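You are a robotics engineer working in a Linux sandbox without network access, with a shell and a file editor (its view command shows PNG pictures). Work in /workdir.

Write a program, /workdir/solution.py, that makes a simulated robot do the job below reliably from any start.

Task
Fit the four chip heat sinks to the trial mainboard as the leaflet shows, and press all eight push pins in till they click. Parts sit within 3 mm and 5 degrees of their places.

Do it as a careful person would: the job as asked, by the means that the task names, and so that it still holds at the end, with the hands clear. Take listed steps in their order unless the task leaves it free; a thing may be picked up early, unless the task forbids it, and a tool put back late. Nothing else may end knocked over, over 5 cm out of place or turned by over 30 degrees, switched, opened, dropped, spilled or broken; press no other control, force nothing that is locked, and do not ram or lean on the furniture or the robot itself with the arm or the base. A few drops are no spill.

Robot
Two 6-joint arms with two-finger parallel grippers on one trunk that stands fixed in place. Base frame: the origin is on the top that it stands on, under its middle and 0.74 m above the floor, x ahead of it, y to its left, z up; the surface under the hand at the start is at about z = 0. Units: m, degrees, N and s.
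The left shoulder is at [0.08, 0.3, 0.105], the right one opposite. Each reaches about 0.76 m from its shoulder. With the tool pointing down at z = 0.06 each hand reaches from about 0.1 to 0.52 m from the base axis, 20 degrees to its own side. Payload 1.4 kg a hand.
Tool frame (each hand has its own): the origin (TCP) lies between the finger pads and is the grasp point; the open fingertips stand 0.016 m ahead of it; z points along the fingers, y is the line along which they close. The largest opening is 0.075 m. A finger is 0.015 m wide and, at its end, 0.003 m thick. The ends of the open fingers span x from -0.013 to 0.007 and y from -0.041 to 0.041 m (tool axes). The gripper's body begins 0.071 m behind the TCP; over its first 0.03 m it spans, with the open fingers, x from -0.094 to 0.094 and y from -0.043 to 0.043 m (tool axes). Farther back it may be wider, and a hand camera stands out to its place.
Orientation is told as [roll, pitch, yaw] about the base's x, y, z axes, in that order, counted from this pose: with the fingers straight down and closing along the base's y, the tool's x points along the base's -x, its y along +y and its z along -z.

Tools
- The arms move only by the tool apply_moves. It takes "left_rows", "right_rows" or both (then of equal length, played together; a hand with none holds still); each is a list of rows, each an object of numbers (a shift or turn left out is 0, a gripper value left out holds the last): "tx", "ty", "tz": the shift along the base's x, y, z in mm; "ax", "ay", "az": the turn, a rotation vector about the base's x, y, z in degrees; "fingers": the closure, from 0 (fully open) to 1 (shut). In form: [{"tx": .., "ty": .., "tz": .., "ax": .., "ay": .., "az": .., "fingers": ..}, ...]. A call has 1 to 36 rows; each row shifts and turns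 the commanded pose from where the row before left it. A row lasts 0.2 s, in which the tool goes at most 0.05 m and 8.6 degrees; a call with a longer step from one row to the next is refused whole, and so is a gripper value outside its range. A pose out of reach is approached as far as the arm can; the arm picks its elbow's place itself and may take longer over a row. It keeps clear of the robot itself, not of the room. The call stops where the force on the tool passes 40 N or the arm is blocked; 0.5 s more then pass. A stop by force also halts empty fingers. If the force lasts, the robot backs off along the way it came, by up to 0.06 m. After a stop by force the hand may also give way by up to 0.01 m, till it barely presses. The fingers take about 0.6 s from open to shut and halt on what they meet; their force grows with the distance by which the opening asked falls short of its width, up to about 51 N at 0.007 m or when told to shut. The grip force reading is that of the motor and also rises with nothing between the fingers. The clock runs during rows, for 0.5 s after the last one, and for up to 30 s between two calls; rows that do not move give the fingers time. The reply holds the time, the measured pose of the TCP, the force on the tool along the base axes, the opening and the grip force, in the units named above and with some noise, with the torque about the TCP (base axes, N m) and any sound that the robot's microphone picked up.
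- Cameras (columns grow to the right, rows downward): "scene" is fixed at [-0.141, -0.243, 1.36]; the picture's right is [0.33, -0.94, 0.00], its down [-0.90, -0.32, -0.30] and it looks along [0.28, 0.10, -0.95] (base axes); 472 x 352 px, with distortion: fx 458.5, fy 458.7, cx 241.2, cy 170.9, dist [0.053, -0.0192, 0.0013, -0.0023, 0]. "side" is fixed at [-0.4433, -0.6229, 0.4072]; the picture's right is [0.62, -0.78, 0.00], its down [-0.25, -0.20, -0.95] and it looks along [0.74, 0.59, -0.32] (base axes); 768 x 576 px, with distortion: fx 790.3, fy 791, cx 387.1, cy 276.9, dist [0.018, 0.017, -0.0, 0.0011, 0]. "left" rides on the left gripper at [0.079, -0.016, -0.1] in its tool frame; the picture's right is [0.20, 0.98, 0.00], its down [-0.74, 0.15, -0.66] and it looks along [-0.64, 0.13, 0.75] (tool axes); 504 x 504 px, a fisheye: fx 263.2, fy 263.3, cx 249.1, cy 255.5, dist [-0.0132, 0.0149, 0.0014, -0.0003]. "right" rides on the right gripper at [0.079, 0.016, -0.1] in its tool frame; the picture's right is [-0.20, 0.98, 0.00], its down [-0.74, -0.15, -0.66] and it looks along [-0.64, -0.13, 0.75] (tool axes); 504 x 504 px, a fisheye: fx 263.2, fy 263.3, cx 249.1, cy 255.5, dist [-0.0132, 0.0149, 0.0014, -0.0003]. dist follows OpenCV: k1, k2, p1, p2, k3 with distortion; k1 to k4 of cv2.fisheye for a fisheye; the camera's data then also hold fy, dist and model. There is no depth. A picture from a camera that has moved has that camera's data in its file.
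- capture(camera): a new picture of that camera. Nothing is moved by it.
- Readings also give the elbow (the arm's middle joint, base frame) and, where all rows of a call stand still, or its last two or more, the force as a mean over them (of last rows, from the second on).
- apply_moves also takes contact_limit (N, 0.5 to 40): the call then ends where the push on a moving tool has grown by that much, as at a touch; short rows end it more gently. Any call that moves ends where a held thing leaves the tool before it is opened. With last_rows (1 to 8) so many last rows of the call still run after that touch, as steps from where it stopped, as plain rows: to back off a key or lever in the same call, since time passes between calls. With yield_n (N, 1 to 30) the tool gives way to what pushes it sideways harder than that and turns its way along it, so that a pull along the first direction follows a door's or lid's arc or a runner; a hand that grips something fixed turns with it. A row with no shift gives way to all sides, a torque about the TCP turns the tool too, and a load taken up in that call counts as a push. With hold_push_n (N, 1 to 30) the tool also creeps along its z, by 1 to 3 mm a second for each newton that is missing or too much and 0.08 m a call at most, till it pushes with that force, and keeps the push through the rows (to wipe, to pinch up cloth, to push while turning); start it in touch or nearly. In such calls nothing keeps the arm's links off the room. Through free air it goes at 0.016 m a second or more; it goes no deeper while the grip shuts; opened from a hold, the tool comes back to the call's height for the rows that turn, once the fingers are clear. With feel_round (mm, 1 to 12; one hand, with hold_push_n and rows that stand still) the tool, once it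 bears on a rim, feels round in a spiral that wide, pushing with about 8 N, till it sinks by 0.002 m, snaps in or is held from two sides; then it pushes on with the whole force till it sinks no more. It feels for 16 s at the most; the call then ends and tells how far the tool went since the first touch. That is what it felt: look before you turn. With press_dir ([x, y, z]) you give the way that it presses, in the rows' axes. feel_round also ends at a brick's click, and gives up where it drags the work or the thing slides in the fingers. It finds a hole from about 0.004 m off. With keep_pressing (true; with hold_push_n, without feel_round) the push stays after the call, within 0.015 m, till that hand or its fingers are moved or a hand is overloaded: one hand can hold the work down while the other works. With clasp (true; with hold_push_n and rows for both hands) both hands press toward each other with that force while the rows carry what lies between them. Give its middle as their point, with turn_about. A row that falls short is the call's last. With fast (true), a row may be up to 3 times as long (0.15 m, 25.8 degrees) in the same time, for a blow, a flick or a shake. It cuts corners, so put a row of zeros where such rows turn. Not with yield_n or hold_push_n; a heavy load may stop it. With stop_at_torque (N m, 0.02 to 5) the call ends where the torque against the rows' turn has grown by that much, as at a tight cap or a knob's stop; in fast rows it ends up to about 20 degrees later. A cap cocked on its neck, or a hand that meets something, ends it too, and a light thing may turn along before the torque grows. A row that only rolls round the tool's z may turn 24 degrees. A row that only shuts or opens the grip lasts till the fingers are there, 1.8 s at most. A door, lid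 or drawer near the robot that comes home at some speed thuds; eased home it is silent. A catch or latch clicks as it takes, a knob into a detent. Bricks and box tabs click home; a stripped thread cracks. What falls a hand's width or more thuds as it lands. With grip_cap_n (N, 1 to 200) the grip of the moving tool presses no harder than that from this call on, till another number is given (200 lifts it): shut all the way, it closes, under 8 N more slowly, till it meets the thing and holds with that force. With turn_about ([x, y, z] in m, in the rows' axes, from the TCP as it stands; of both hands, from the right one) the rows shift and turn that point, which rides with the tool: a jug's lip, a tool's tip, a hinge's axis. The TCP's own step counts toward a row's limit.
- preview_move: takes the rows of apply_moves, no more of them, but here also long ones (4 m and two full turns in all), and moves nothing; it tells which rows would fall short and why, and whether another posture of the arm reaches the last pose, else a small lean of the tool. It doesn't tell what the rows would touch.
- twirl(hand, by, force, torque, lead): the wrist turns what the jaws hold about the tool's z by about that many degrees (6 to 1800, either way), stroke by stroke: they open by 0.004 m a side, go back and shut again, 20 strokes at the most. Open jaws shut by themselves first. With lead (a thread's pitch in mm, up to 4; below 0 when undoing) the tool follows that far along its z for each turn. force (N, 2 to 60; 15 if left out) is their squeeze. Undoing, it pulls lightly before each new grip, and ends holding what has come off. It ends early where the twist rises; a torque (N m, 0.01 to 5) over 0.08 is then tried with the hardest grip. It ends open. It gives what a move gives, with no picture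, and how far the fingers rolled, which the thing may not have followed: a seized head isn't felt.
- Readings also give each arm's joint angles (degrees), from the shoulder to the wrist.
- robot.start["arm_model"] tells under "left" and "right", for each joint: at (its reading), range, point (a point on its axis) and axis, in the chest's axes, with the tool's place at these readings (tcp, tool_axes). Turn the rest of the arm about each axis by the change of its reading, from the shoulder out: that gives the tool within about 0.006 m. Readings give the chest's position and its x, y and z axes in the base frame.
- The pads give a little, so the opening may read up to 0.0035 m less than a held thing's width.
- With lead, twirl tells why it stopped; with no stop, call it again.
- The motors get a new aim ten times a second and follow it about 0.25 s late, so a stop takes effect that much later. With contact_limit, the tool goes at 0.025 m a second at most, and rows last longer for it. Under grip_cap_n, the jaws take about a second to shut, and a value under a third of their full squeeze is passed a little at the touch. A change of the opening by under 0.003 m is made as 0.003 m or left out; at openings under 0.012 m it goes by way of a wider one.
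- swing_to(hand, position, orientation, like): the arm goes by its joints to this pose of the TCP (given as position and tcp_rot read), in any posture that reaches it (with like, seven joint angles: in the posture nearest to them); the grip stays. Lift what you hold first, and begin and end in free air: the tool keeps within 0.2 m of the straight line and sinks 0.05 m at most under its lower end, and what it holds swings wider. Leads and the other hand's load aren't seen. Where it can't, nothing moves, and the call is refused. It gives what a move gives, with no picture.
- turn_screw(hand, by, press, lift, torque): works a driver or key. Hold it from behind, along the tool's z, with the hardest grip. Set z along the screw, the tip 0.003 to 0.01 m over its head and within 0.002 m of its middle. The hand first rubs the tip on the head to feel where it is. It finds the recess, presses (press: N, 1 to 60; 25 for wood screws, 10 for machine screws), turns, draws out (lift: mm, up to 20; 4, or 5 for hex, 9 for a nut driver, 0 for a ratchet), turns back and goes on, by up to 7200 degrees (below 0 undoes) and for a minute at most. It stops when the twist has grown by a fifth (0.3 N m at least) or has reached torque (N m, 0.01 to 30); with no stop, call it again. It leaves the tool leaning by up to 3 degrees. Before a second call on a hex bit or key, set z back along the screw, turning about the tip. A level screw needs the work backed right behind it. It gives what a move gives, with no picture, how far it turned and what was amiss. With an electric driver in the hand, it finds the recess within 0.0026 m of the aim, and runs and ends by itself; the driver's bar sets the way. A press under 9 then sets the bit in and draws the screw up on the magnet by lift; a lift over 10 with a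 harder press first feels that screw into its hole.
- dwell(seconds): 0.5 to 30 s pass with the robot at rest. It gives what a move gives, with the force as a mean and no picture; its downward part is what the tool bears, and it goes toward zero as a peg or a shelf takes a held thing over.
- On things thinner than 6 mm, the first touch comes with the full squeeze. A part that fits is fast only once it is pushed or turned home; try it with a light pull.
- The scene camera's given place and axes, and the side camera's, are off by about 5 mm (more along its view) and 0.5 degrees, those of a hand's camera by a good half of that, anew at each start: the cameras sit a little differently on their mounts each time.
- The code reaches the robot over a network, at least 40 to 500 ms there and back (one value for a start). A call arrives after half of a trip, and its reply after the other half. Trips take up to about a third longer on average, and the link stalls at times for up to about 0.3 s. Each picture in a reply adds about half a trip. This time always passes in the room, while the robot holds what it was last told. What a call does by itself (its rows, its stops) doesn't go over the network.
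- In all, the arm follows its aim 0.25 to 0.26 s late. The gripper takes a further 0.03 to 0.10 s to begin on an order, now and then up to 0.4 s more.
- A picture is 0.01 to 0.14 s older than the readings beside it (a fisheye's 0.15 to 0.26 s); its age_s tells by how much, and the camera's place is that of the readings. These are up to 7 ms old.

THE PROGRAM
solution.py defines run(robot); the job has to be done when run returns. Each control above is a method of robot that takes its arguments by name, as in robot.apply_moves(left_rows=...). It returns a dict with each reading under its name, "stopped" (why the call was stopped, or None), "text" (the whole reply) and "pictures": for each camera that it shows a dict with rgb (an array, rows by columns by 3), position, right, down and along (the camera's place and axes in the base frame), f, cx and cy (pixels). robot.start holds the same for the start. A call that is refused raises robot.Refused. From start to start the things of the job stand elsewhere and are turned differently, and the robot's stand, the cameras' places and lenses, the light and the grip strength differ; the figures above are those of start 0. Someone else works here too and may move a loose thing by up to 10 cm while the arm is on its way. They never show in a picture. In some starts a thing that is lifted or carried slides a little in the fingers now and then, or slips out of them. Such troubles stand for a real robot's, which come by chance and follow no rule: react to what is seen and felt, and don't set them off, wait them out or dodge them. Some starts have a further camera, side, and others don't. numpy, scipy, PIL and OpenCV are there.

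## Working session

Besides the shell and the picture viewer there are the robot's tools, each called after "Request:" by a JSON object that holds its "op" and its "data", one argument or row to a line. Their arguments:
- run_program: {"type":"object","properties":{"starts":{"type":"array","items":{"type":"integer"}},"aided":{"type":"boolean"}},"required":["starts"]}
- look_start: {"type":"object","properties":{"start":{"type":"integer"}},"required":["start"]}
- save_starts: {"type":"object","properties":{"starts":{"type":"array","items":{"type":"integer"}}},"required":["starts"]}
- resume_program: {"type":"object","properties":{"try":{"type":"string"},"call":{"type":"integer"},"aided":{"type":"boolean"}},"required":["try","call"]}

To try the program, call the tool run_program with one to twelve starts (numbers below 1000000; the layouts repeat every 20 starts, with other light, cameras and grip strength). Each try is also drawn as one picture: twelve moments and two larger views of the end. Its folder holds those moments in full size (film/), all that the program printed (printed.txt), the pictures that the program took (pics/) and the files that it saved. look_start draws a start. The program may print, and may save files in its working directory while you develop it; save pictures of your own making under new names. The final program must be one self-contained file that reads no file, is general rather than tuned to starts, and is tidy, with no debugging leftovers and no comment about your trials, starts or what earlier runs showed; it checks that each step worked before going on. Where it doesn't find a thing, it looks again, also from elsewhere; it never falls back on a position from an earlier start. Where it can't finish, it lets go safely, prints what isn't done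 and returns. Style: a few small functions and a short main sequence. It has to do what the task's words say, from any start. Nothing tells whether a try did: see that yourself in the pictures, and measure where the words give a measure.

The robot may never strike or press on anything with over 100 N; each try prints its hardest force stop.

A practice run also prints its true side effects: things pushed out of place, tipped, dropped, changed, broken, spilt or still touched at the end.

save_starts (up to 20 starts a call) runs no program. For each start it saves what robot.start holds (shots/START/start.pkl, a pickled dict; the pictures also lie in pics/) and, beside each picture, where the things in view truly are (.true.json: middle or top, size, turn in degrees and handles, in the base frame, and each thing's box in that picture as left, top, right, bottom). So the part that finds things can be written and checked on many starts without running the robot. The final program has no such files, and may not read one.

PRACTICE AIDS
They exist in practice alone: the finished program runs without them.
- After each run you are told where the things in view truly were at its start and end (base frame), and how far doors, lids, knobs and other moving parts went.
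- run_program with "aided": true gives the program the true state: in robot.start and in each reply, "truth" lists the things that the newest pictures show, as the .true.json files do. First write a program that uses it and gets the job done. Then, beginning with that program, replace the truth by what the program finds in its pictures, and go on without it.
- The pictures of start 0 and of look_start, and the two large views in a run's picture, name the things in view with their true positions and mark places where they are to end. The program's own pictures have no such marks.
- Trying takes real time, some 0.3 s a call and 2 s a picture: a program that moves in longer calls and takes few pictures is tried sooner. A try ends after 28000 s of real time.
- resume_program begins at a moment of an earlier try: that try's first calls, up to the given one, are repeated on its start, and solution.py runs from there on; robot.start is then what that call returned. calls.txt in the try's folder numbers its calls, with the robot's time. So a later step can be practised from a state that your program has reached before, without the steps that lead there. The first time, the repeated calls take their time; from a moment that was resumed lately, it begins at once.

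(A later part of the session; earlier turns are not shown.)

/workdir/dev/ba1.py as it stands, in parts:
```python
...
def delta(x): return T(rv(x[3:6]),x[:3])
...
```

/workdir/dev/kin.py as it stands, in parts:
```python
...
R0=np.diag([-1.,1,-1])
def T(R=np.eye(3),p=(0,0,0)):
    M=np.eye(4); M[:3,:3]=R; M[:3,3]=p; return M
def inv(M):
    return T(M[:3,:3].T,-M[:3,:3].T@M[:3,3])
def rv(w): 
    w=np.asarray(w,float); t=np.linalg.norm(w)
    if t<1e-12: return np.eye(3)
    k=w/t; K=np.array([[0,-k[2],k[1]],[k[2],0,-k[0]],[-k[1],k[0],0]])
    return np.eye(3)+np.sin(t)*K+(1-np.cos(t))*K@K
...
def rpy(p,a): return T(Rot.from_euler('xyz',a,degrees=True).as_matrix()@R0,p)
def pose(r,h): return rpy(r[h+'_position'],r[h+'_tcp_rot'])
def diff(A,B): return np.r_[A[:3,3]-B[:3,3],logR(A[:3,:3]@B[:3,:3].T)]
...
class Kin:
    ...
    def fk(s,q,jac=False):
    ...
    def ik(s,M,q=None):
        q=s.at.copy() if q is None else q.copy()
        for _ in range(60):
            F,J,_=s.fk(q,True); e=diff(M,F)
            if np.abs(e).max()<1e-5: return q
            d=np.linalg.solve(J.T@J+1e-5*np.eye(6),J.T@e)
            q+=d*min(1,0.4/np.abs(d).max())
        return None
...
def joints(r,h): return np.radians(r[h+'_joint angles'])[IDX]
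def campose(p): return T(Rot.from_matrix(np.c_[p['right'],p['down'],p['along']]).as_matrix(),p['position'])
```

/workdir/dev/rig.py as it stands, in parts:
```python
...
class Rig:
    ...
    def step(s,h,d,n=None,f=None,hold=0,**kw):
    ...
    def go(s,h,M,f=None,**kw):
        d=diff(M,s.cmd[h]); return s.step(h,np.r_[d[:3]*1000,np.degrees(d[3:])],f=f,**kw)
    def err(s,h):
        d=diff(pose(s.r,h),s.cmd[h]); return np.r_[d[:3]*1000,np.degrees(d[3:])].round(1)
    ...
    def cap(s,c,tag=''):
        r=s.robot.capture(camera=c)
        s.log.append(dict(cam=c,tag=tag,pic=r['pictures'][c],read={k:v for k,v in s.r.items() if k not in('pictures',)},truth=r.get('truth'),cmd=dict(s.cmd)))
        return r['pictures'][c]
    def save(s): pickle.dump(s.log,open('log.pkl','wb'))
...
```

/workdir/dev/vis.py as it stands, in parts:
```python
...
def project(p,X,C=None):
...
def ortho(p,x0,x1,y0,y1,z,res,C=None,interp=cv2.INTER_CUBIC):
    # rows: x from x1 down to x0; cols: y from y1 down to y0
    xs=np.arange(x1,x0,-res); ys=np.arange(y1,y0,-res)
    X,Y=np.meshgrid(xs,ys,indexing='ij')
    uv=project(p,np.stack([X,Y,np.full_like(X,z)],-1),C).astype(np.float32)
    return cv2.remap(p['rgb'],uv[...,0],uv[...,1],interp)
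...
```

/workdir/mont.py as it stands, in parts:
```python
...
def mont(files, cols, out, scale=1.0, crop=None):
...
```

```bash
cd /workdir; cat > dev/ba2.py <<'E'
import sys; sys.path.insert(0,'/workdir/dev'); sys.path.insert(0,'/workdir')
from rig import *; from vis import *; from ba1 import delta
from scipy.optimize import least_squares
obs,P=pickle.load(open('tmp/obs.pkl','rb'))
# Schur BA
for it in range(8):
    H=np.zeros((24,24)); b=np.zeros(24); keep=[]
    for o in obs:
        idx=o['idx']; f=lambda x,P:(project(o['p'],P[idx],o['C']@delta(x))-o['uv']).ravel()
        r=f(np.zeros(6),P); Jc=np.array([(f(e*1e-6,P)-r)/1e-6 for e in np.eye(6)]).T
        Jp=np.array([(f(np.zeros(6),P+e.reshape(8,3)*1e-6)-r)/1e-6 for e in np.eye(24)]).T
        Pi=np.linalg.pinv(Jc); N=np.eye(len(r))-Jc@Pi
        H+=Jp.T@N@Jp; b+=Jp.T@N@r; keep.append((Pi,r,Jp)); o['rms']=np.sqrt(np.mean(r**2))
    H+=np.diag(np.tile([1e2,1e2,1e12],8)); d=-np.linalg.solve(H,b); P=P+d.reshape(8,3)
    for o,(Pi,r,Jp) in zip(obs,keep): o['C']=o['C']@delta(-Pi@(r+Jp@d))
print(np.percentile([o['rms'] for o in obs],[10,50,90,100]))
a=np.arctan2(*(P[6]-P[7])[[0,1]]); A=T(rv([0,0,a])); P=P@A[:3,:3].T
for o in obs: o['C']=A@o['C']
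print(P*1000); print((P[::2]-P[1::2])*1000); print((P[::2]+P[1::2])*500)
pickle.dump((obs,P),open('tmp/obs2.pkl','wb'))
E
time python3 dev/ba2.py
```

```text
[0.0342 0.0592 0.0947 0.1524]
[[ 32.0382  93.3774  12.    ]
 [ 49.8445  18.1907  12.    ]
 [ 46.861  -28.2914  12.    ]
 [ 38.8846 -93.4195  12.    ]
 [-42.1255  92.3325  12.    ]
 [-38.0778  31.0026  12.    ]
 [-38.0223 -13.4561  12.    ]
 [-38.0223 -96.3213  12.    ]]
[[-17.8062  75.1867   0.    ]
 [  7.9764  65.1281  -0.    ]
 [ -4.0477  61.3298   0.    ]
 [ -0.      82.8652   0.    ]]
[[ 40.9414  55.784   12.    ]
 [ 42.8728 -60.8554  12.    ]
 [-40.1017  61.6676  12.    ]
 [-38.0223 -54.8887  12.    ]]
real	0m2.493s
user	0m2.401s
sys	0m0.168s
```

```bash
cd /workdir; cat > dev/ba3.py <<'E'
import sys; sys.path.insert(0,'/workdir/dev'); sys.path.insert(0,'/workdir')
from rig import *; from vis import *; from ba1 import delta
from scipy.optimize import least_squares
obs,P=pickle.load(open('tmp/obs2.pkl','rb'))
cen=np.array([[40,56],[42,-62],[-42,62],[-40,-56]]); ho=np.array([[-9,38],[4,33],[-2,31],[0,42]])
P=np.c_[np.stack([cen+ho,cen-ho],1).reshape(8,2)/1000,np.full(8,0.012)]
for o in obs:
    f=least_squares(lambda x:(project(o['p'],P[o['idx']],o['C']@delta(x))-o['uv']).ravel(),np.zeros(6),method='lm'); o['C']=o['C']@delta(f.x); o['rms']=np.sqrt(np.mean(f.fun**2))
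print(np.percentile([o['rms'] for o in obs],[10,50,90,100]))
pickle.dump((obs,P),open('tmp/obs3.pkl','wb'))
def grav(K,q):
    M,J,Pj=K.fk(q,True); A=J[3:].T
    ms=[(1,(Pj[1]+Pj[2])/2,1.0),(2,(Pj[2]+Pj[3])/2,1.0),(3,Pj[4],0.45),(5,(M@[-0.044,0,-0.09,1])[:3],0.9)]
    return np.array([sum(A[i]@np.cross(c-Pj[i],[0,0,-9.81*m]) for j,c,m in ms if j>=i) for i in range(6)])
for s in (2,11,18,13):
    st=pickle.load(open(f'shots/{s}/start.pkl','rb'))
    for h in ('left','right'):
        K=Kin(st,h); oo=[o for o in obs if o['s']==s and o['h']==h and len(o['idx'])>=6]
        if len(oo)<6: continue
        q=[joints(o['read'],h) for o in oo]; Tc=[inv(K.fk(qq))@campose(o['p']) for o,qq in zip(oo,q)]
        G=[grav(K,qq) for qq in q]
        B0=campose(oo[0]['p'])@inv(oo[0]['C'])
        def res(x,mode):
            B=T(rv([0,0,x[2]]),[x[0],x[1],x[3]]); out=[]
            for o,qq,tc,g in zip(oo,q,Tc,G):
                C=K.fk(qq+x[4:10]+(x[16:22]*g if mode else 0))@tc@delta(x[10:16]); tip=T(p=[0,0,0.14])
                d=diff(C@tip,B@o['C']@tip); out.append(np.r_[d[:3]/0.0005,d[3:]/0.003])
            return np.r_[np.ravel(out),x[3]/0.003,x[4:10]/0.05,x[10:13]/0.003,x[13:16]/0.006,x[16:22]/0.02]
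        for mode in (0,1):
            f=least_squares(res,np.r_[B0[:2,3],np.zeros(20)],args=(mode,),method='lm'); x=f.x
            r=f.fun[:len(oo)*6].reshape(-1,6)
            print(s,h,len(oo),'rms mm',(r[:,:3].std(0)*0.5).round(2),'deg',np.degrees(r[:,3:].std(0)*0.003).round(2),'B',(x[:4]*[1000,1000,57.3,1000]).round(1),'dq',np.degrees(x[4:10]).round(1),'cam',(x[10:13]*1000).round(1),np.degrees(x[13:16]).round(1),'k',np.degrees(x[17:22]).round(2))
E
time python3 dev/ba3.py
```

```text
[0.0357 0.0723 0.1083 0.1755]
2 right 6 rms mm [0.29 0.51 0.38] deg [0.11 0.12 0.1 ] B [367.9 -51.5   0.1   0.1] dq [-0.  -0.3  0.6 -1.8  1.8 -0.7] cam [ 1.5  0.2 -5.2] [-0.1  0.1 -0. ] k [0. 0. 0. 0. 0.]
2 right 6 rms mm [0.27 0.41 0.23] deg [0.1  0.12 0.09] B [368.  -52.4  -0.4   0.3] dq [-0.  -1.4 -0.6 -1.8  2.  -0.2] cam [ 1.   0.1 -3.8] [-0.1  0.  -0. ] k [ 0.09  0.28  0.2  -0.28  0.  ]
11 left 9 rms mm [0.56 0.73 0.57] deg [0.14 0.14 0.14] B [377.5  57.1   0.6  -0.2] dq [ 0.   0.5 -0.8 -2.5  2.  -2.3] cam [-2.   0.6 -4.1] [ 0.4 -0.   0.1] k [0. 0. 0. 0. 0.]
11 left 9 rms mm [0.52 0.66 0.37] deg [0.13 0.12 0.14] B [376.3  57.9   1.   -0.2] dq [ 0.  -0.6 -2.6 -2.4  2.  -2. ] cam [-1.6 -0.8 -2.1] [0.4 0.1 0.2] k [0.07 0.43 0.23 0.81 0.  ]
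11 right 9 rms mm [0.54 0.62 0.45] deg [0.12 0.16 0.16] B [366.4  48.4   0.   -1.3] dq [ 0.   0.1  0.2 -1.5  0.4 -4.2] cam [-0.9 -2.8 -2.4] [-0.1  0.1  0. ] k [0. 0. 0. 0. 0.]
11 right 9 rms mm [0.59 0.48 0.25] deg [0.08 0.1  0.16] B [365.8  47.4  -0.2   1. ] dq [ 0.  -1.8 -2.3 -1.2  0.4 -3.9] cam [-1.1 -3.6 -0.7] [-0.1  0.  -0. ] k [ 0.13  0.48  0.26  0.65 -0.  ]
18 left 9 rms mm [0.41 0.6  0.45] deg [0.1  0.11 0.15] B [355.2  50.1  -0.4   4.6] dq [-0.   0.1 -0.5  1.8  0.4  1.3] cam [ 1.8  1.6 -1.6] [-0.1 -0.  -0.1] k [0. 0. 0. 0. 0.]
18 left 9 rms mm [0.36 0.49 0.36] deg [0.1  0.1  0.14] B [354.2  50.6  -0.2   3.9] dq [ 0.  -0.9 -0.8  1.6  0.4  1.5] cam [ 1.9  0.7 -0.1] [-0.1  0.1 -0. ] k [ 0.06  0.15  0.46  0.36 -0.  ]
18 right 11 rms mm [3.27 2.57 5.26] deg [0.72 0.88 0.18] B [345.1  62.7   2.3  -1.3] dq [-0.   3.4 -6.5  7.6  0.2  0.3] cam [ 2.3 -7.6  2. ] [ 0.4 -0.1 -0.1] k [0. 0. 0. 0. 0.]
18 right 11 rms mm [3.22 2.38 5.21] deg [0.66 0.83 0.17] B [340.2  57.7   1.5  11.2] dq [ 0.  -3.  -0.8  7.6  0.3  1.1] cam [ 2.3 -5.8  2.4] [ 0.3 -0.1 -0.1] k [ 0.41 -0.79  1.48 -0.36 -0.  ]
13 left 11 rms mm [0.73 0.8  0.71] deg [0.14 0.06 0.14] B [347.8 -54.3  -0.2   5.7] dq [-0.   0.  -0.4  3.6 -1.2  2.7] cam [ 2.4 -1.  -2.1] [ 0.1  0.  -0.1] k [0. 0. 0. 0. 0.]
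13 left 11 rms mm [0.74 0.74 0.54] deg [0.08 0.1  0.14] B [346.8 -53.   -0.1   6.9] dq [-0.  -2.5 -0.6  3.5 -1.2  2.8] cam [ 2.4 -1.4 -1.1] [ 0.1  0.1 -0.1] k [0.19 0.15 0.25 0.62 0.  ]
13 right 11 rms mm [0.73 0.75 0.42] deg [0.07 0.07 0.17] B [362.3 -56.2  -0.7   2.2] dq [ 0.  -0.7  0.7 -0.2  2.4 -1.3] cam [ 5.   0.7 -0.7] [-0.3  0.3  0.1] k [0. 0. 0. 0. 0.]
13 right 11 rms mm [0.7  0.7  0.35] deg [0.08 0.08 0.18] B [360.4 -57.   -0.6   3.2] dq [-0.  -1.9  1.5 -0.2  2.3 -1.3] cam [5.3 0.1 0.1] [-0.4  0.3  0. ] k [ 0.08 -0.08  0.23  0.52  0.  ]
real	0m9.321s
user	0m9.290s
sys	0m0.071s
```

```bash
cd /workdir; cat > tmp/t.py <<'E'
import sys; sys.path.insert(0,'/workdir/dev'); sys.path.insert(0,'/workdir')
from rig import *; from vis import *
for s in (2,11,18,13):
    L=pickle.load(open(f'runs/005_start{s}/log.pkl','rb')); st=L.pop()
    for h in ('left','right'):
        K=Kin(st,h); E=[e for e in L if e['cam']==h]
        Tc=np.array([diff(inv(pose(e['read'],h))@campose(e['pic']),inv(pose(E[0]['read'],h))@campose(E[0]['pic'])) for e in E])
        Fk=np.array([diff(pose(e['read'],h),K.fk(joints(e['read'],h))) for e in E])
        q=np.array([K.ik(pose(e['read'],h),joints(e['read'],h)) for e in E]); qc=np.array([K.ik(e['cmd'][h],joints(e['read'],h)) for e in E])
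        er=np.degrees(q-qc)[1:]; dq=np.degrees(np.diff(qc,axis=0))
        if s==2: print(s,h,'camstd',(Tc.std(0)*[1e3,1e3,1e3,57,57,57]).round(2),'fk',(Fk.mean(0)*[1e3,1e3,1e3,57,57,57]).round(2),(Fk.std(0)*[1e3,1e3,1e3,57,57,57]).round(2))
        print(s,h,' | '.join(f"+{er[dq[:,j]>2,j].mean():5.2f}~{er[dq[:,j]>2,j].std():.2f} -{er[dq[:,j]<-2,j].mean():5.2f}~{er[dq[:,j]<-2,j].std():.2f}" for j in range(6)))
        if s==11 and h=='right':
            for a,b in zip(dq,er): print(a.round(0),b.round(2))
E
python3 tmp/t.py
cat > solution.py <<'E'
import sys; sys.path.insert(0,'/workdir/dev')
from rig import *
from vis import *
def look(g,h,tgt,az,tilt,dist):
    R=rv([0,0,np.radians(az)])@rv([0,np.radians(-tilt),0])@R0
    ray=R@np.array([-0.3,0,1])/1.044
    cam=np.array(tgt)-ray*dist; M=T(R,cam-R@[0.079,0.016*(1 if h=='right' else -1),-0.1])
    low=min((M@[x,0,z,1])[2] for x,z in ((0,0.016),(0.094,-0.09),(-0.094,-0.06)))
    M[2,3]+=max(0,0.025-low)
    U=M.copy(); U[2,3]+=0.05
    g.go(h,U); g.go(h,M,hold=1); g.cap(h); g.go(h,U)
def run(robot):
    g=Rig(robot)
    g.step('right',[0,0,0],f=1.)
    for az in (0,50,-50):
        look(g,'right',[0.20,-0.29,0.004],az,25,0.09)
    for az in (0,60):
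        look(g,'right',[0.185,-0.051,0.004],az,25,0.09)
    g.go('right',rpy([0.3,-0.3,0.12],[0,0,0]))
    g.step('left',[0,0,0],f=1.)
    for t in ([0.287,0.311,0.01],[0.215,0.424,0.01],[0.226,0.054,0.01],[0.47,0.402,0.01]):
        for az,tl in ((-20,20),(-70,0)):
            look(g,'left',t,az,tl,0.14)
    g.save()
E
```

```text
2 left camstd [0.34 0.51 0.24 0.05 0.08 0.05] fk [ 0.1   0.18  0.16 -0.   -0.    0.01] [0.25 0.22 0.29 0.05 0.05 0.04]
2 left +-0.09~0.10 - 0.36~0.07 | +-1.23~0.23 - 0.75~0.29 | +-0.14~0.50 - 1.51~0.64 | +-1.07~0.28 - 0.18~0.41 | +-0.42~0.14 - 0.44~0.13 | +-0.22~0.17 - 0.62~0.13
2 right camstd [0.33 0.46 0.17 0.06 0.04 0.04] fk [ 0.18  0.    0.18 -0.02 -0.   -0.01] [0.25 0.19 0.2  0.04 0.05 0.05]
2 right +-0.17~0.13 - 0.14~0.13 | +-0.68~0.19 - 0.83~0.21 | +-0.85~0.30 - 0.43~0.47 | +-0.20~0.29 - 0.61~0.31 | +-0.55~0.17 - 0.31~0.20 | +-0.35~0.16 - 0.27~0.18
11 left +-0.18~0.10 - 0.40~0.13 | +-0.48~0.23 - 1.16~0.18 | +-0.81~0.38 - 0.20~0.57 | +-0.07~0.43 - 0.32~0.24 | +-0.46~0.15 - 0.56~0.15 | +-0.14~0.19 - 0.55~0.13
11 right +-0.21~0.10 - 0.10~0.09 | +-1.02~0.34 - 0.85~0.22 | +-0.45~0.36 - 1.01~0.75 | +-0.50~0.41 - 0.34~0.19 | +-0.54~0.16 - 0.37~0.10 | +-0.40~0.17 - 0.45~0.09
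[  1. -20.  25.  -7.  -0.   5.] [-0.26  1.16 -0.84  0.44  0.3  -0.48]
[  9.  11.  -5. -14.   9.   9.] [-0.12 -1.34  1.59  0.02 -0.57 -0.2 ]
[ 1. -7.  8. -1.  6.  2.] [-0.24  0.49  0.26  0.   -0.74 -0.16]
[ -1.   5. -15.   8.  -2.  14.] [ 0.07 -0.75  0.99 -0.64  0.41 -0.48]
[-4. -0. -1.  4.  1. 38.] [ 0.19  0.02  0.33 -0.08 -0.08 -0.19]
[-19.   9.  -8.  11. -15.   6.] [-0.06 -0.68  0.64 -0.27  0.46 -0.3 ]
[  9.  -3.   1. -13.  12.  10.] [-0.16  0.58  1.18  0.09 -0.39 -0.38]
[ 2. -8. 19. -7.  3.  3.] [-0.26  0.52 -0.08  0.08 -0.45 -0.28]
[-10.  12. -20.  19.  -8.  12.] [ 0.08 -0.42 -0.2   0.19  0.35 -0.57]
[  6. -20.  37. -33.   0.   7.] [-0.12  0.97 -0.84  0.52 -0.32 -0.22]
[ -4.  21. -34.  25.  -6.   4.] [ 0.05 -0.85  0.6  -0.27  0.39 -0.72]
[ -5. -17.  29. -22.   5.  10.] [ 0.    0.82 -0.47  0.32 -0.25 -0.6 ]
[  9.  -6.  -1.   5.  20. -13.] [-0.38  1.11  0.31 -0.3  -0.72  0.47]
[ -6.  12. -19.  17. -27.  -5.] [ 0.16 -1.16  1.49 -0.94  0.28  0.48]
[  3.  -3.  12. -18.   2. -12.] [-0.34  1.01 -0.43  0.56 -0.6   0.38]
[ -1.   8. -20.  19.  -2.  -4.] [-0.01 -1.08  1.06 -0.5   0.57  0.57]
[  5.  -4.  14. -19.  21.  -6.] [-0.16  0.81 -0.21  0.35 -0.32  0.46]
[ 11.  10. -17.  21.   0.  -5.] [-0.03 -1.64  2.53 -1.38 -0.16  0.51]
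[ -7.  -1.  -3.   6. -20. -31.] [ 0.22 -0.31  0.88 -0.55  0.31  0.44]
[ 13.   7.  -5. -10.  21. -21.] [-0.29 -1.02 -0.11  0.52 -0.64  0.49]
[ -8. -15.  15.  -5. -21.  -6.] [ 0.16  0.93 -0.78  0.38  0.26  0.27]
[  4. -21.  43. -27.  17.  -9.] [-0.23  0.97 -0.62  0.48 -0.69  0.29]
[  4.  25. -38.  23.   7.  -5.] [-0.26 -1.3   1.6  -0.79 -0.57  0.58]
18 left +-0.04~0.10 - 0.33~0.06 | +-0.92~0.22 - 0.55~0.14 | +-0.18~0.21 - 1.07~0.24 | +-0.37~0.24 - 0.36~0.30 | +-0.18~0.16 - 0.45~0.14 | +-0.26~0.15 - 0.62~0.15
18 right +-0.26~0.07 - 0.32~0.07 | +-0.98~0.39 - 0.93~0.23 | +-0.59~0.51 - 1.17~0.53 | +-0.95~0.62 - 0.39~0.48 | +-0.40~0.16 - 0.37~0.12 | +-0.18~0.09 - 0.49~0.12
13 left +-0.12~0.08 - 0.28~0.10 | +-0.75~0.32 - 0.93~0.17 | +-0.49~0.41 - 0.72~0.57 | +-0.52~0.41 - 0.33~0.29 | +-0.29~0.10 - 0.49~0.09 | +-0.36~0.10 - 0.68~0.19
13 right +-0.38~0.12 - 0.10~0.06 | +-0.82~0.25 - 0.76~0.12 | +-0.61~0.21 - 0.74~0.44 | +-0.44~0.31 - 0.56~0.21 | +-0.46~0.16 - 0.40~0.14 | +-0.34~0.16 - 0.35~0.13
```

Request:
{"op": "run_program", "data": {
  "starts": [1],
  "aided": true
}}

```text
start 1: the program ran to its end; ended at 74 s after 55 calls; force stops 0; side effects: none; picture: runs/006_start1/film.png
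truly, at the start (base frame, m): chip heat sink middle [0.493, 0.402, 0.013], turned 66.0 degrees; chip heat sink middle [0.287, 0.311, 0.009], turned -8.0 degrees; chip heat sink middle [0.215, 0.424, 0.012], turned 17.0 degrees; chip heat sink middle [0.226, 0.054, 0.008], turned -105.0 degrees; push pin middle [0.275, -0.144, 0.004], turned 26.0 degrees; push pin middle [0.201, -0.29, 0.004], turned 23.0 degrees; push pin middle [0.281, -0.295, 0.004], turned 120.0 degrees; push pin middle [0.478, -0.213, 0.004], turned -106.0 degrees; push pin middle [0.334, -0.124, 0.004], turned -58.0 degrees; push pin middle [0.185, -0.051, 0.004], turned -146.0 degrees; push pin middle [0.156, -0.169, 0.004], turned -4.0 degrees; push pin middle [0.434, -0.106, 0.004], turned 158.0 degrees; carton middle [0.48, -0.455, 0.045], turned 0.0 degrees; trial mainboard leaflet middle [0.596, 0.077, 0.133], turned -87.0 degrees; carton middle [0.48, 0.575, 0.045], turned 0.0 degrees
truly, at the end (base frame, m): chip heat sink middle [0.493, 0.402, 0.013], turned 66.0 degrees; chip heat sink middle [0.287, 0.311, 0.009], turned -8.0 degrees; chip heat sink middle [0.215, 0.424, 0.012], turned 17.0 degrees; chip heat sink middle [0.226, 0.054, 0.008], turned -105.0 degrees; push pin middle [0.275, -0.144, 0.004], turned 26.0 degrees; push pin middle [0.201, -0.29, 0.004], turned 23.0 degrees; push pin middle [0.281, -0.295, 0.004], turned 120.0 degrees; push pin middle [0.478, -0.213, 0.004], turned -106.0 degrees; push pin middle [0.334, -0.124, 0.004], turned -58.0 degrees; push pin middle [0.185, -0.051, 0.004], turned -146.0 degrees; push pin middle [0.156, -0.169, 0.004], turned -4.0 degrees; push pin middle [0.434, -0.106, 0.004], turned 158.0 degrees; carton middle [0.48,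 0.575, 0.045], turned 0.0 degrees; carton middle [0.48, -0.455, 0.045], turned 0.0 degrees; trial mainboard leaflet middle [0.596, 0.077, 0.133], turned -87.0 degrees; carton middle [0.48, 0.805, 0.045], turned 0.0 degrees
   ! None ["right hand out of reach, approached as far as the arm can: row 1 (row 1: the arm would meet the robot's body; short by 0.016 m and 0.0 degrees)"]
```

```bash
cd /workdir; cat > tmp/t.py <<'E'
import sys; sys.path.insert(0,'/workdir/dev'); sys.path.insert(0,'/workdir')
from rig import *; from vis import *; from mont import mont
L=pickle.load(open(f'runs/006_start1/log.pkl','rb'))
mont([cv2.resize(bgr(e['pic']['rgb'][40:240,130:370]),None,fx=2.6,fy=2.6,interpolation=cv2.INTER_CUBIC) for e in L[:5]],3,'tmp/a.png')
mont([cv2.resize(bgr(e['pic']['rgb'][20:240,130:370]),None,fx=2,fy=2,interpolation=cv2.INTER_CUBIC) for e in L[5:]],4,'tmp/b.png')
E
python3 tmp/t.py
```

```text
(no output)
```

View /workdir/tmp/a.png

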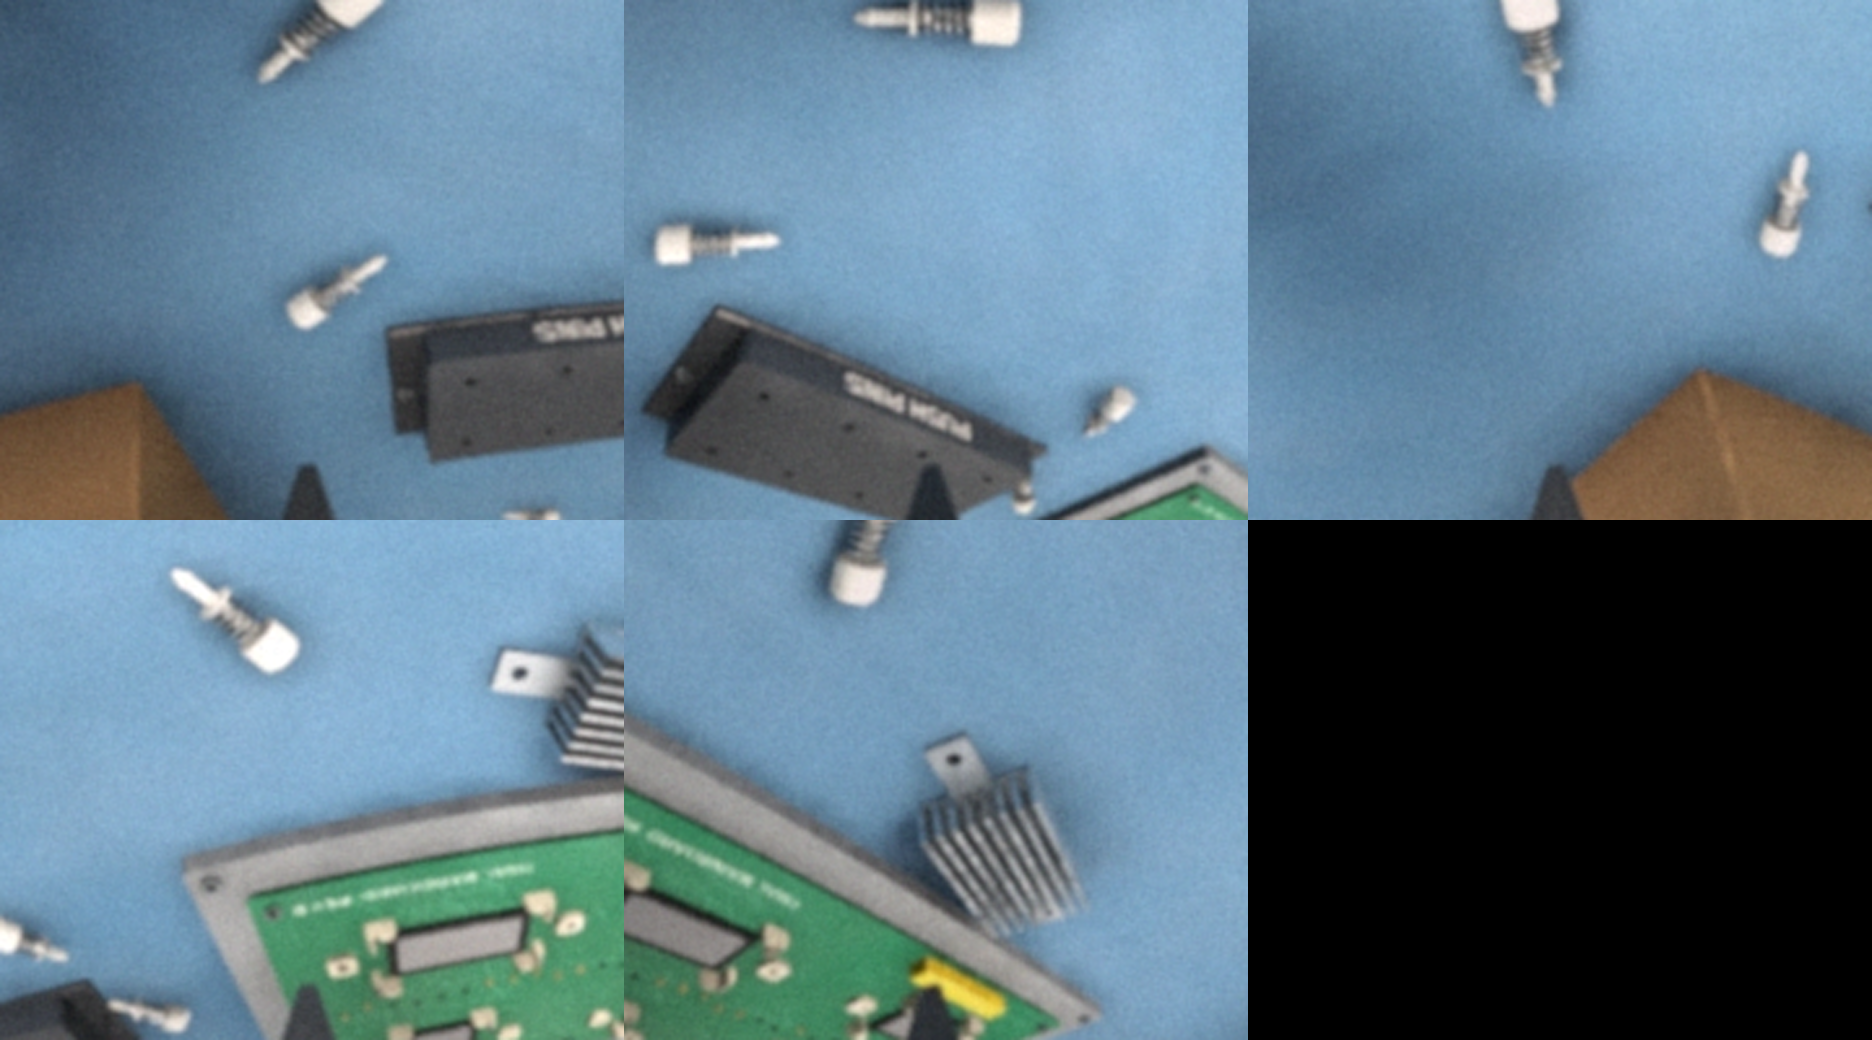

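View /workdir/tmp/b.png

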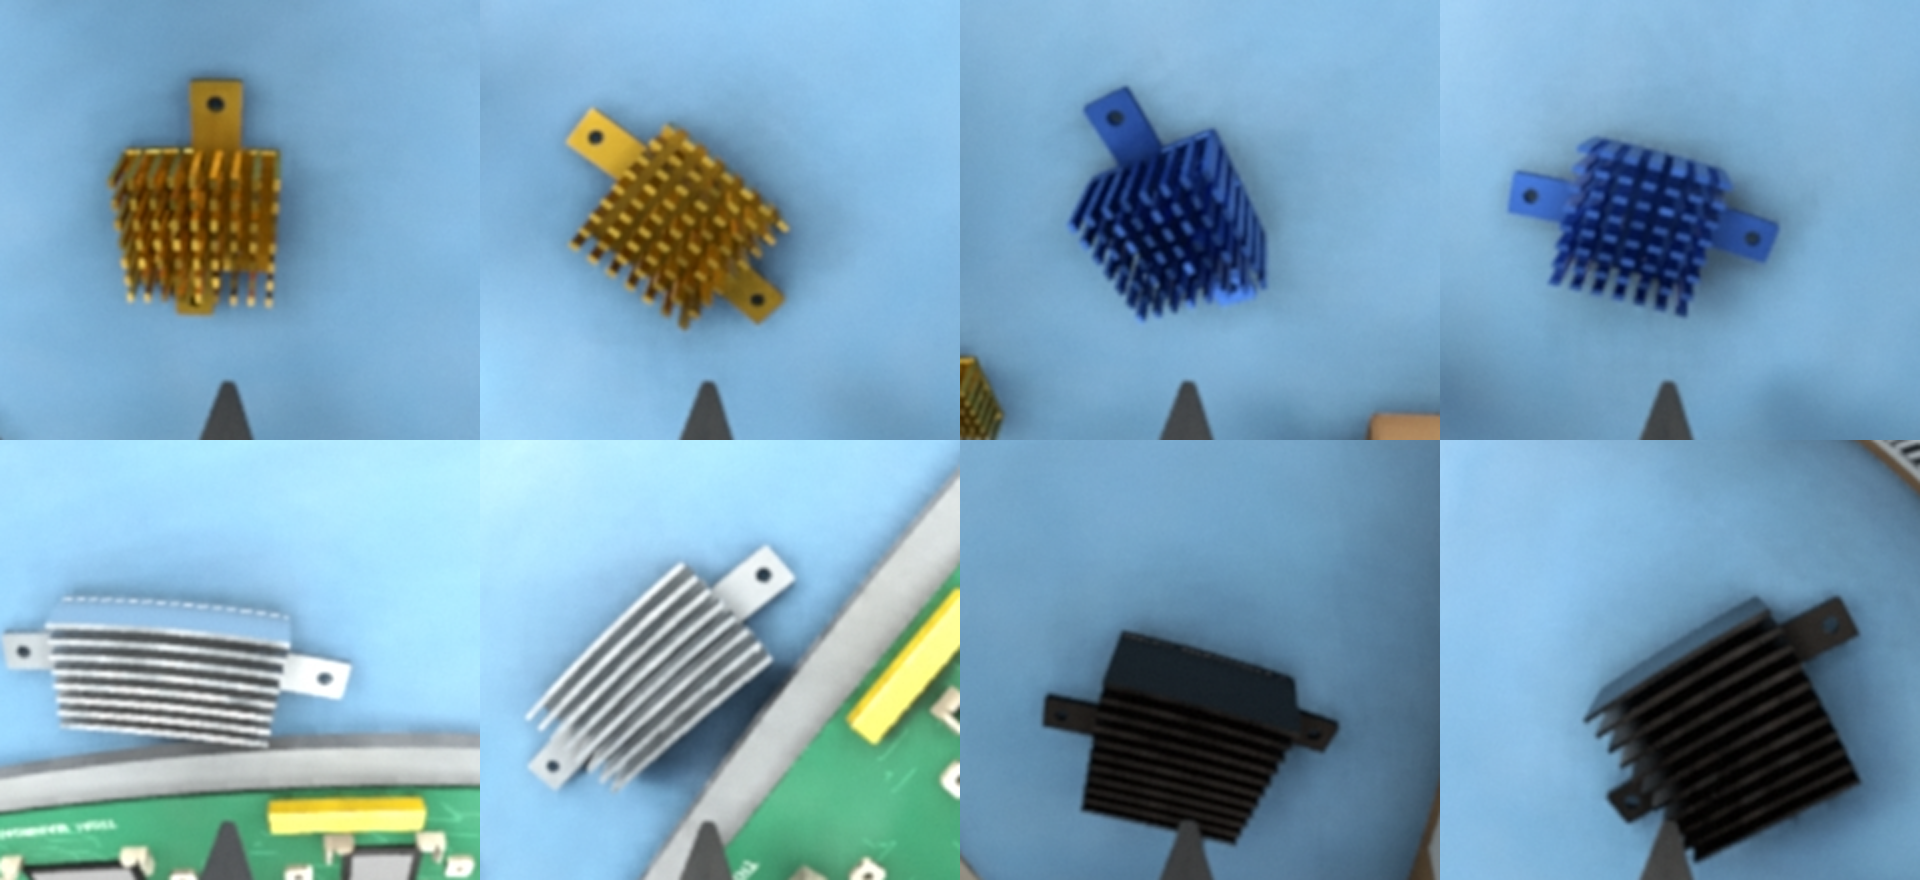

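```bash
cd /workdir; cat > solution.py <<'E'
import sys; sys.path.insert(0,'/workdir/dev')
from rig import *
def run(robot):
    g=Rig(robot); h='right'; K=g.K[h]; rng=np.random.default_rng(1); D=[]
    def rec(tag):
        q0=joints(g.r,h); D.append((tag,g.r['clock'],np.degrees(K.ik(g.cmd[h],q0)),np.degrees(K.ik(pose(g.r,h),q0)),g.err(h),g.r[h+'_force'],np.degrees(q0)))
    g.go(h,rpy([0.38,-0.05,0.07],[0,-8,20])); rec('go')
    for i in range(3): g.r=robot.dwell(seconds=0.5); rec('dwell')
    for i in range(3): g.step(h,[0,0,0]); rec('zero')
    for j in range(6):
        qc=K.ik(g.cmd[h],joints(g.r,h)); st=[0.08,0.2,0.2,0.15,0.15,0.15][j]
        for sg in [1]*9+[-1]*14+[1]*5:
            qc[j]+=np.radians(sg*st); g.go(h,K.fk(qc)); rec(f'j{j}')
    pickle.dump(D,open('log.pkl','wb'))
E
cat > tmp/t.py <<'E'
import sys; sys.path.insert(0,'/workdir/dev'); sys.path.insert(0,'/workdir')
from rig import *; import glob
D=pickle.load(open(sorted(glob.glob('runs/*/log.pkl'))[-1],'rb'))
for d in D[:7]: print(d[0],d[1],(d[3]-d[2]).round(2),d[4],d[5])
for j in range(6):
    E=[d for d in D if d[0]==f'j{j}']
    print(j,'cmd',' '.join(f'{d[2][j]-E[0][2][j]:5.2f}' for d in E)); print(j,'act',' '.join(f'{d[3][j]-E[0][2][j]:5.2f}' for d in E))
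    if j in(1,3):
      for k in range(5):
        if k!=j: print('  ',k,' ',' '.join(f'{d[3][k]-d[2][k]:5.2f}' for d in E))
E
```

```text
(no output)
```

Request:
{"op": "run_program", "data": {
  "starts": [2],
  "aided": true
}}

```text
start 2: the program ran to its end; ended at 143 s after 175 calls; force stops 0; side effects: none; picture: runs/007_start2/film.png
truly, at the start (base frame, m): chip heat sink middle [0.389, 0.137, 0.013], turned 66.0 degrees; chip heat sink middle [0.271, 0.219, 0.009], turned 3.0 degrees; chip heat sink middle [0.422, 0.31, 0.012], turned 154.0 degrees; chip heat sink middle [0.206, 0.365, 0.008], turned -26.0 degrees; push pin middle [0.491, -0.116, 0.004], turned -42.0 degrees; push pin middle [0.243, -0.311, 0.004], turned 78.0 degrees; push pin middle [0.174, -0.078, 0.004], turned -120.0 degrees; push pin middle [0.497, -0.222, 0.004], turned -24.0 degrees; push pin middle [0.473, -0.308, 0.004], turned -35.0 degrees; push pin middle [0.425, -0.235, 0.004], turned 14.0 degrees; push pin middle [0.296, -0.337, 0.004], turned 58.0 degrees; carton middle [0.48, 0.475, 0.045], turned 0.0 degrees; carton middle [0.48, -0.555, 0.045], turned 0.0 degrees; trial mainboard leaflet middle [0.627, -0.054, 0.133], turned -88.0 degrees; carton middle [0.48, 0.705, 0.045], turned 0.0 degrees
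truly, at the end (base frame, m): chip heat sink middle [0.389, 0.137, 0.013], turned 66.0 degrees; chip heat sink middle [0.271, 0.219, 0.009], turned 3.0 degrees; chip heat sink middle [0.422, 0.31, 0.012], turned 154.0 degrees; chip heat sink middle [0.206, 0.365, 0.008], turned -26.0 degrees; push pin middle [0.491, -0.116, 0.004], turned -42.0 degrees; push pin middle [0.243, -0.311, 0.004], turned 78.0 degrees; push pin middle [0.174, -0.078, 0.004], turned -120.0 degrees; push pin middle [0.497, -0.222, 0.004], turned -24.0 degrees; push pin middle [0.473, -0.308, 0.004], turned -35.0 degrees; push pin middle [0.425, -0.235, 0.004], turned 14.0 degrees; push pin middle [0.296, -0.337, 0.004], turned 58.0 degrees; carton middle [0.48, 0.475, 0.045], turned 0.0 degrees; trial mainboard leaflet middle [0.627, -0.054, 0.133], turned -88.0 degrees; carton middle [0.48, 0.705, 0.045], turned 0.0 degrees
```

```bash
cd /workdir; python3 tmp/t.py
```

```text
go 2.4 [-0.22 -1.13  1.17  0.28 -0.32 -0.1 ] [-4.2 -4.   2.7  0.   0.4 -0.1] [-5.7, -3.4, -0.9]
dwell 3.5 [-0.05 -0.99  0.97  0.12 -0.36 -0.14] [-3.8 -2.1  2.6  0.2  0.3  0.1] [-2.7, -2.6, -1.6]
dwell 4.6 [-0.05 -0.96  0.92  0.14 -0.36 -0.14] [-3.7 -2.   2.6  0.2  0.3  0.1] [-2.9, -3.0, -1.3]
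dwell 5.7 [-0.05 -0.96  0.9   0.16 -0.36 -0.14] [-3.7 -2.   2.7  0.2  0.3  0.1] [-2.2, -2.3, -1.7]
zero 6.5 [-0.04 -0.92  0.84  0.18 -0.36 -0.14] [-3.6 -1.9  2.7  0.2  0.3  0.1] [-3.2, -2.5, -1.1]
zero 7.3 [-0.04 -0.92  0.84  0.18 -0.36 -0.14] [-3.6 -1.9  2.7  0.2  0.3  0.1] [-2.4, -3.1, -1.3]
zero 8.1 [-0.04 -0.92  0.84  0.18 -0.36 -0.14] [-3.6 -1.9  2.7  0.2  0.3  0.1] [-2.4, -3.1, -1.6]
0 cmd  0.00  0.08  0.16  0.24  0.32  0.40  0.48  0.56  0.64  0.56  0.48  0.40  0.32  0.24  0.16  0.08 -0.00 -0.08 -0.16 -0.24 -0.32 -0.40 -0.48 -0.40 -0.32 -0.24 -0.16 -0.08
0 act -0.12 -0.13  0.02 -0.05  0.01  0.02  0.16  0.18  0.18  0.19  0.18  0.14  0.12  0.11  0.04  0.04 -0.10 -0.10 -0.10 -0.15 -0.23 -0.23 -0.30 -0.30 -0.28 -0.23 -0.25 -0.20
1 cmd  0.00  0.20  0.40  0.60  0.80  1.00  1.20  1.40  1.60  1.40  1.20  1.00  0.80  0.60  0.40  0.20 -0.00 -0.20 -0.40 -0.60 -0.80 -1.00 -1.20 -1.00 -0.80 -0.60 -0.40 -0.20
1 act -0.62 -0.59 -0.43 -0.12  0.25  0.26  0.46  1.00  0.91  0.91  0.88  0.85  0.93  0.89  0.80  0.81  0.89  0.85  0.65  0.54  0.09  0.10 -0.23 -0.33 -0.28 -0.31 -0.30 -0.30
   0   -0.07 -0.05 -0.11 -0.16 -0.08 -0.12 -0.10 -0.09 -0.05 -0.05  0.00 -0.03 -0.04 -0.13 -0.13 -0.09 -0.04 -0.04 -0.13 -0.11 -0.15 -0.03 -0.00 -0.15 -0.04 -0.07 -0.08 -0.13
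   2    0.35  0.30  0.30  0.18  0.29  0.27  0.23  0.09  0.24  0.21  0.20  0.21  0.10  0.06  0.19  0.09 -0.01  0.03  0.08 -0.05  0.10  0.05  0.06  0.11 -0.01  0.09  0.09  0.13
   3    0.10  0.12  0.05 -0.01  0.02  0.03 -0.01  0.32  0.17  0.20  0.24  0.33  0.38  0.33  0.04  0.23  0.25  0.25  0.17  0.32  0.18  0.24  0.13 -0.02  0.15 -0.01  0.07 -0.07
   4   -0.24 -0.24 -0.28 -0.20 -0.26 -0.26 -0.19 -0.20 -0.17 -0.17 -0.17 -0.30 -0.21 -0.27 -0.09 -0.12 -0.11 -0.11 -0.16 -0.13 -0.19 -0.10 -0.18 -0.12 -0.14 -0.11 -0.15 -0.11
2 cmd  0.00  0.20  0.40  0.60  0.80  1.00  1.20  1.40  1.60  1.40  1.20  1.00  0.80  0.60  0.40  0.20 -0.00 -0.20 -0.40 -0.60 -0.80 -1.00 -1.20 -1.00 -0.80 -0.60 -0.40 -0.20
2 act  0.04 -0.00  0.02  0.27  0.24  0.28  0.91  1.30  1.39  1.39  1.41  1.38  1.36  1.38  0.87  0.74  0.38  0.22 -0.05 -0.27 -0.54 -0.80 -0.95 -0.81 -0.79 -0.44 -0.51 -0.48
3 cmd  0.00  0.15  0.30  0.45  0.60  0.75  0.90  1.05  1.20  1.05  0.90  0.75  0.60  0.45  0.30  0.15  0.00 -0.15 -0.30 -0.45 -0.60 -0.75 -0.90 -0.75 -0.60 -0.45 -0.30 -0.15
3 act  0.00  0.39  0.40  0.40  0.34  0.68  0.68  0.64  0.67  0.76  0.71  0.72  0.73  0.72  0.48  0.49  0.28  0.26  0.16  0.25 -0.09 -0.22 -0.23 -0.21 -0.45 -0.47 -0.21 -0.33
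   0   -0.07 -0.06 -0.05 -0.12 -0.09 -0.10 -0.08 -0.08 -0.09 -0.10 -0.06 -0.05 -0.04 -0.03 -0.14 -0.11 -0.12 -0.10 -0.11  0.02 -0.01 -0.07 -0.02 -0.04 -0.01 -0.01 -0.06 -0.05
   1    0.01 -0.02 -0.04 -0.04 -0.06  0.05  0.04  0.01 -0.01  0.04 -0.06 -0.05 -0.03 -0.03 -0.05 -0.04 -0.04 -0.03 -0.05  0.03 -0.04 -0.07  0.05  0.05  0.02  0.03  0.00 -0.10
   2   -0.10 -0.02 -0.01 -0.01  0.08 -0.06 -0.05  0.03  0.01 -0.04  0.12  0.09  0.07  0.07  0.11  0.09  0.09  0.08  0.12 -0.14 -0.06  0.01 -0.22 -0.25 -0.17 -0.15 -0.08  0.06
   4   -0.15 -0.07 -0.07 -0.08 -0.08 -0.07 -0.07 -0.07 -0.07 -0.10 -0.09 -0.09 -0.09 -0.10 -0.14 -0.14 -0.17 -0.17 -0.14 -0.10 -0.11 -0.09 -0.15 -0.15 -0.09 -0.09 -0.09 -0.06
4 cmd  0.00  0.15  0.30  0.45  0.60  0.75  0.90  1.05  1.20  1.05  0.90  0.75  0.60  0.45  0.30  0.15 -0.00 -0.15 -0.30 -0.45 -0.60 -0.75 -0.90 -0.75 -0.60 -0.45 -0.30 -0.15
4 act -0.24 -0.24 -0.02 -0.02  0.21  0.18  0.28  0.28  0.90  0.87  0.87  0.91  0.66  0.55  0.34  0.34  0.34  0.15 -0.07 -0.07 -0.26 -0.38 -0.48 -0.49 -0.49 -0.49 -0.49 -0.49
5 cmd  0.00  0.15  0.30  0.45  0.60  0.75  0.90  1.05  1.20  1.05  0.90  0.75  0.60  0.45  0.30  0.15  0.00 -0.15 -0.30 -0.45 -0.60 -0.75 -0.90 -0.75 -0.60 -0.45 -0.30 -0.15
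5 act -0.32 -0.10 -0.10 -0.10  0.02 -0.01  0.03  0.61  0.61  0.61  0.57  0.55  0.58  0.58  0.37  0.37  0.13  0.12  0.05  0.05 -0.37 -0.34 -0.54 -0.54 -0.53 -0.53 -0.53 -0.53
```

```bash
cd /workdir; cat > tmp/t.py <<'E'
import sys; sys.path.insert(0,'/workdir/dev'); sys.path.insert(0,'/workdir')
from rig import *; from vis import *; from mont import mont
obs,P=pickle.load(open('tmp/obs3.pkl','rb'))
Ls={s:pickle.load(open(f'runs/005_start{s}/log.pkl','rb')) for s in (2,11,18,13)}
V=[]
for o in obs:
    if len(o['idx'])>=6 and o['rms']<0.15: V.append((Ls[o['s']][o['k']]['pic'],o['C']))
pickle.dump(V,open('tmp/V.pkl','wb')); print(len(V))
def comp(z,res=0.0002):
    S=[]
    for p,C in V[::2]:
        im=ortho(p,-0.105,0.105,-0.14,0.14,z,res,C); S.append(im)
    S=np.array(S); out=np.zeros(S.shape[1:],np.uint8)
    for i in range(0,S.shape[1],50):
        a=S[:,i:i+50].astype(np.float32); a[a.sum(-1)<25]=np.nan; out[i:i+50]=np.nan_to_num(np.nanmedian(a,0))
    return out
im=bgr(comp(0.008))
for k in range(-130,131,10):
    c=int((140-k)/0.2); cv2.line(im,(c,0),(c,8),(0,0,255)); cv2.putText(im,str(k),(c-12,22),0,0.4,(0,0,255))
for k in range(-100,101,10):
    c=int((105-k)/0.2); cv2.line(im,(0,c),(8,c),(0,0,255)); cv2.putText(im,str(k),(10,c+4),0,0.4,(0,0,255))
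cv2.imwrite('tmp/a.png',im)
L=pickle.load(open('runs/004_start3/log.pkl','rb'))
mont([cv2.resize(bgr(L[1]['pic']['rgb'][10:270,320:504]),None,fx=4,fy=4,interpolation=cv2.INTER_CUBIC),cv2.resize(bgr(L[0]['pic']['rgb'][0:260,290:474]),None,fx=4,fy=4,interpolation=cv2.INTER_CUBIC)],2,'tmp/b.png')
E
python3 tmp/t.py 2>/dev/null
```

```text
69
```

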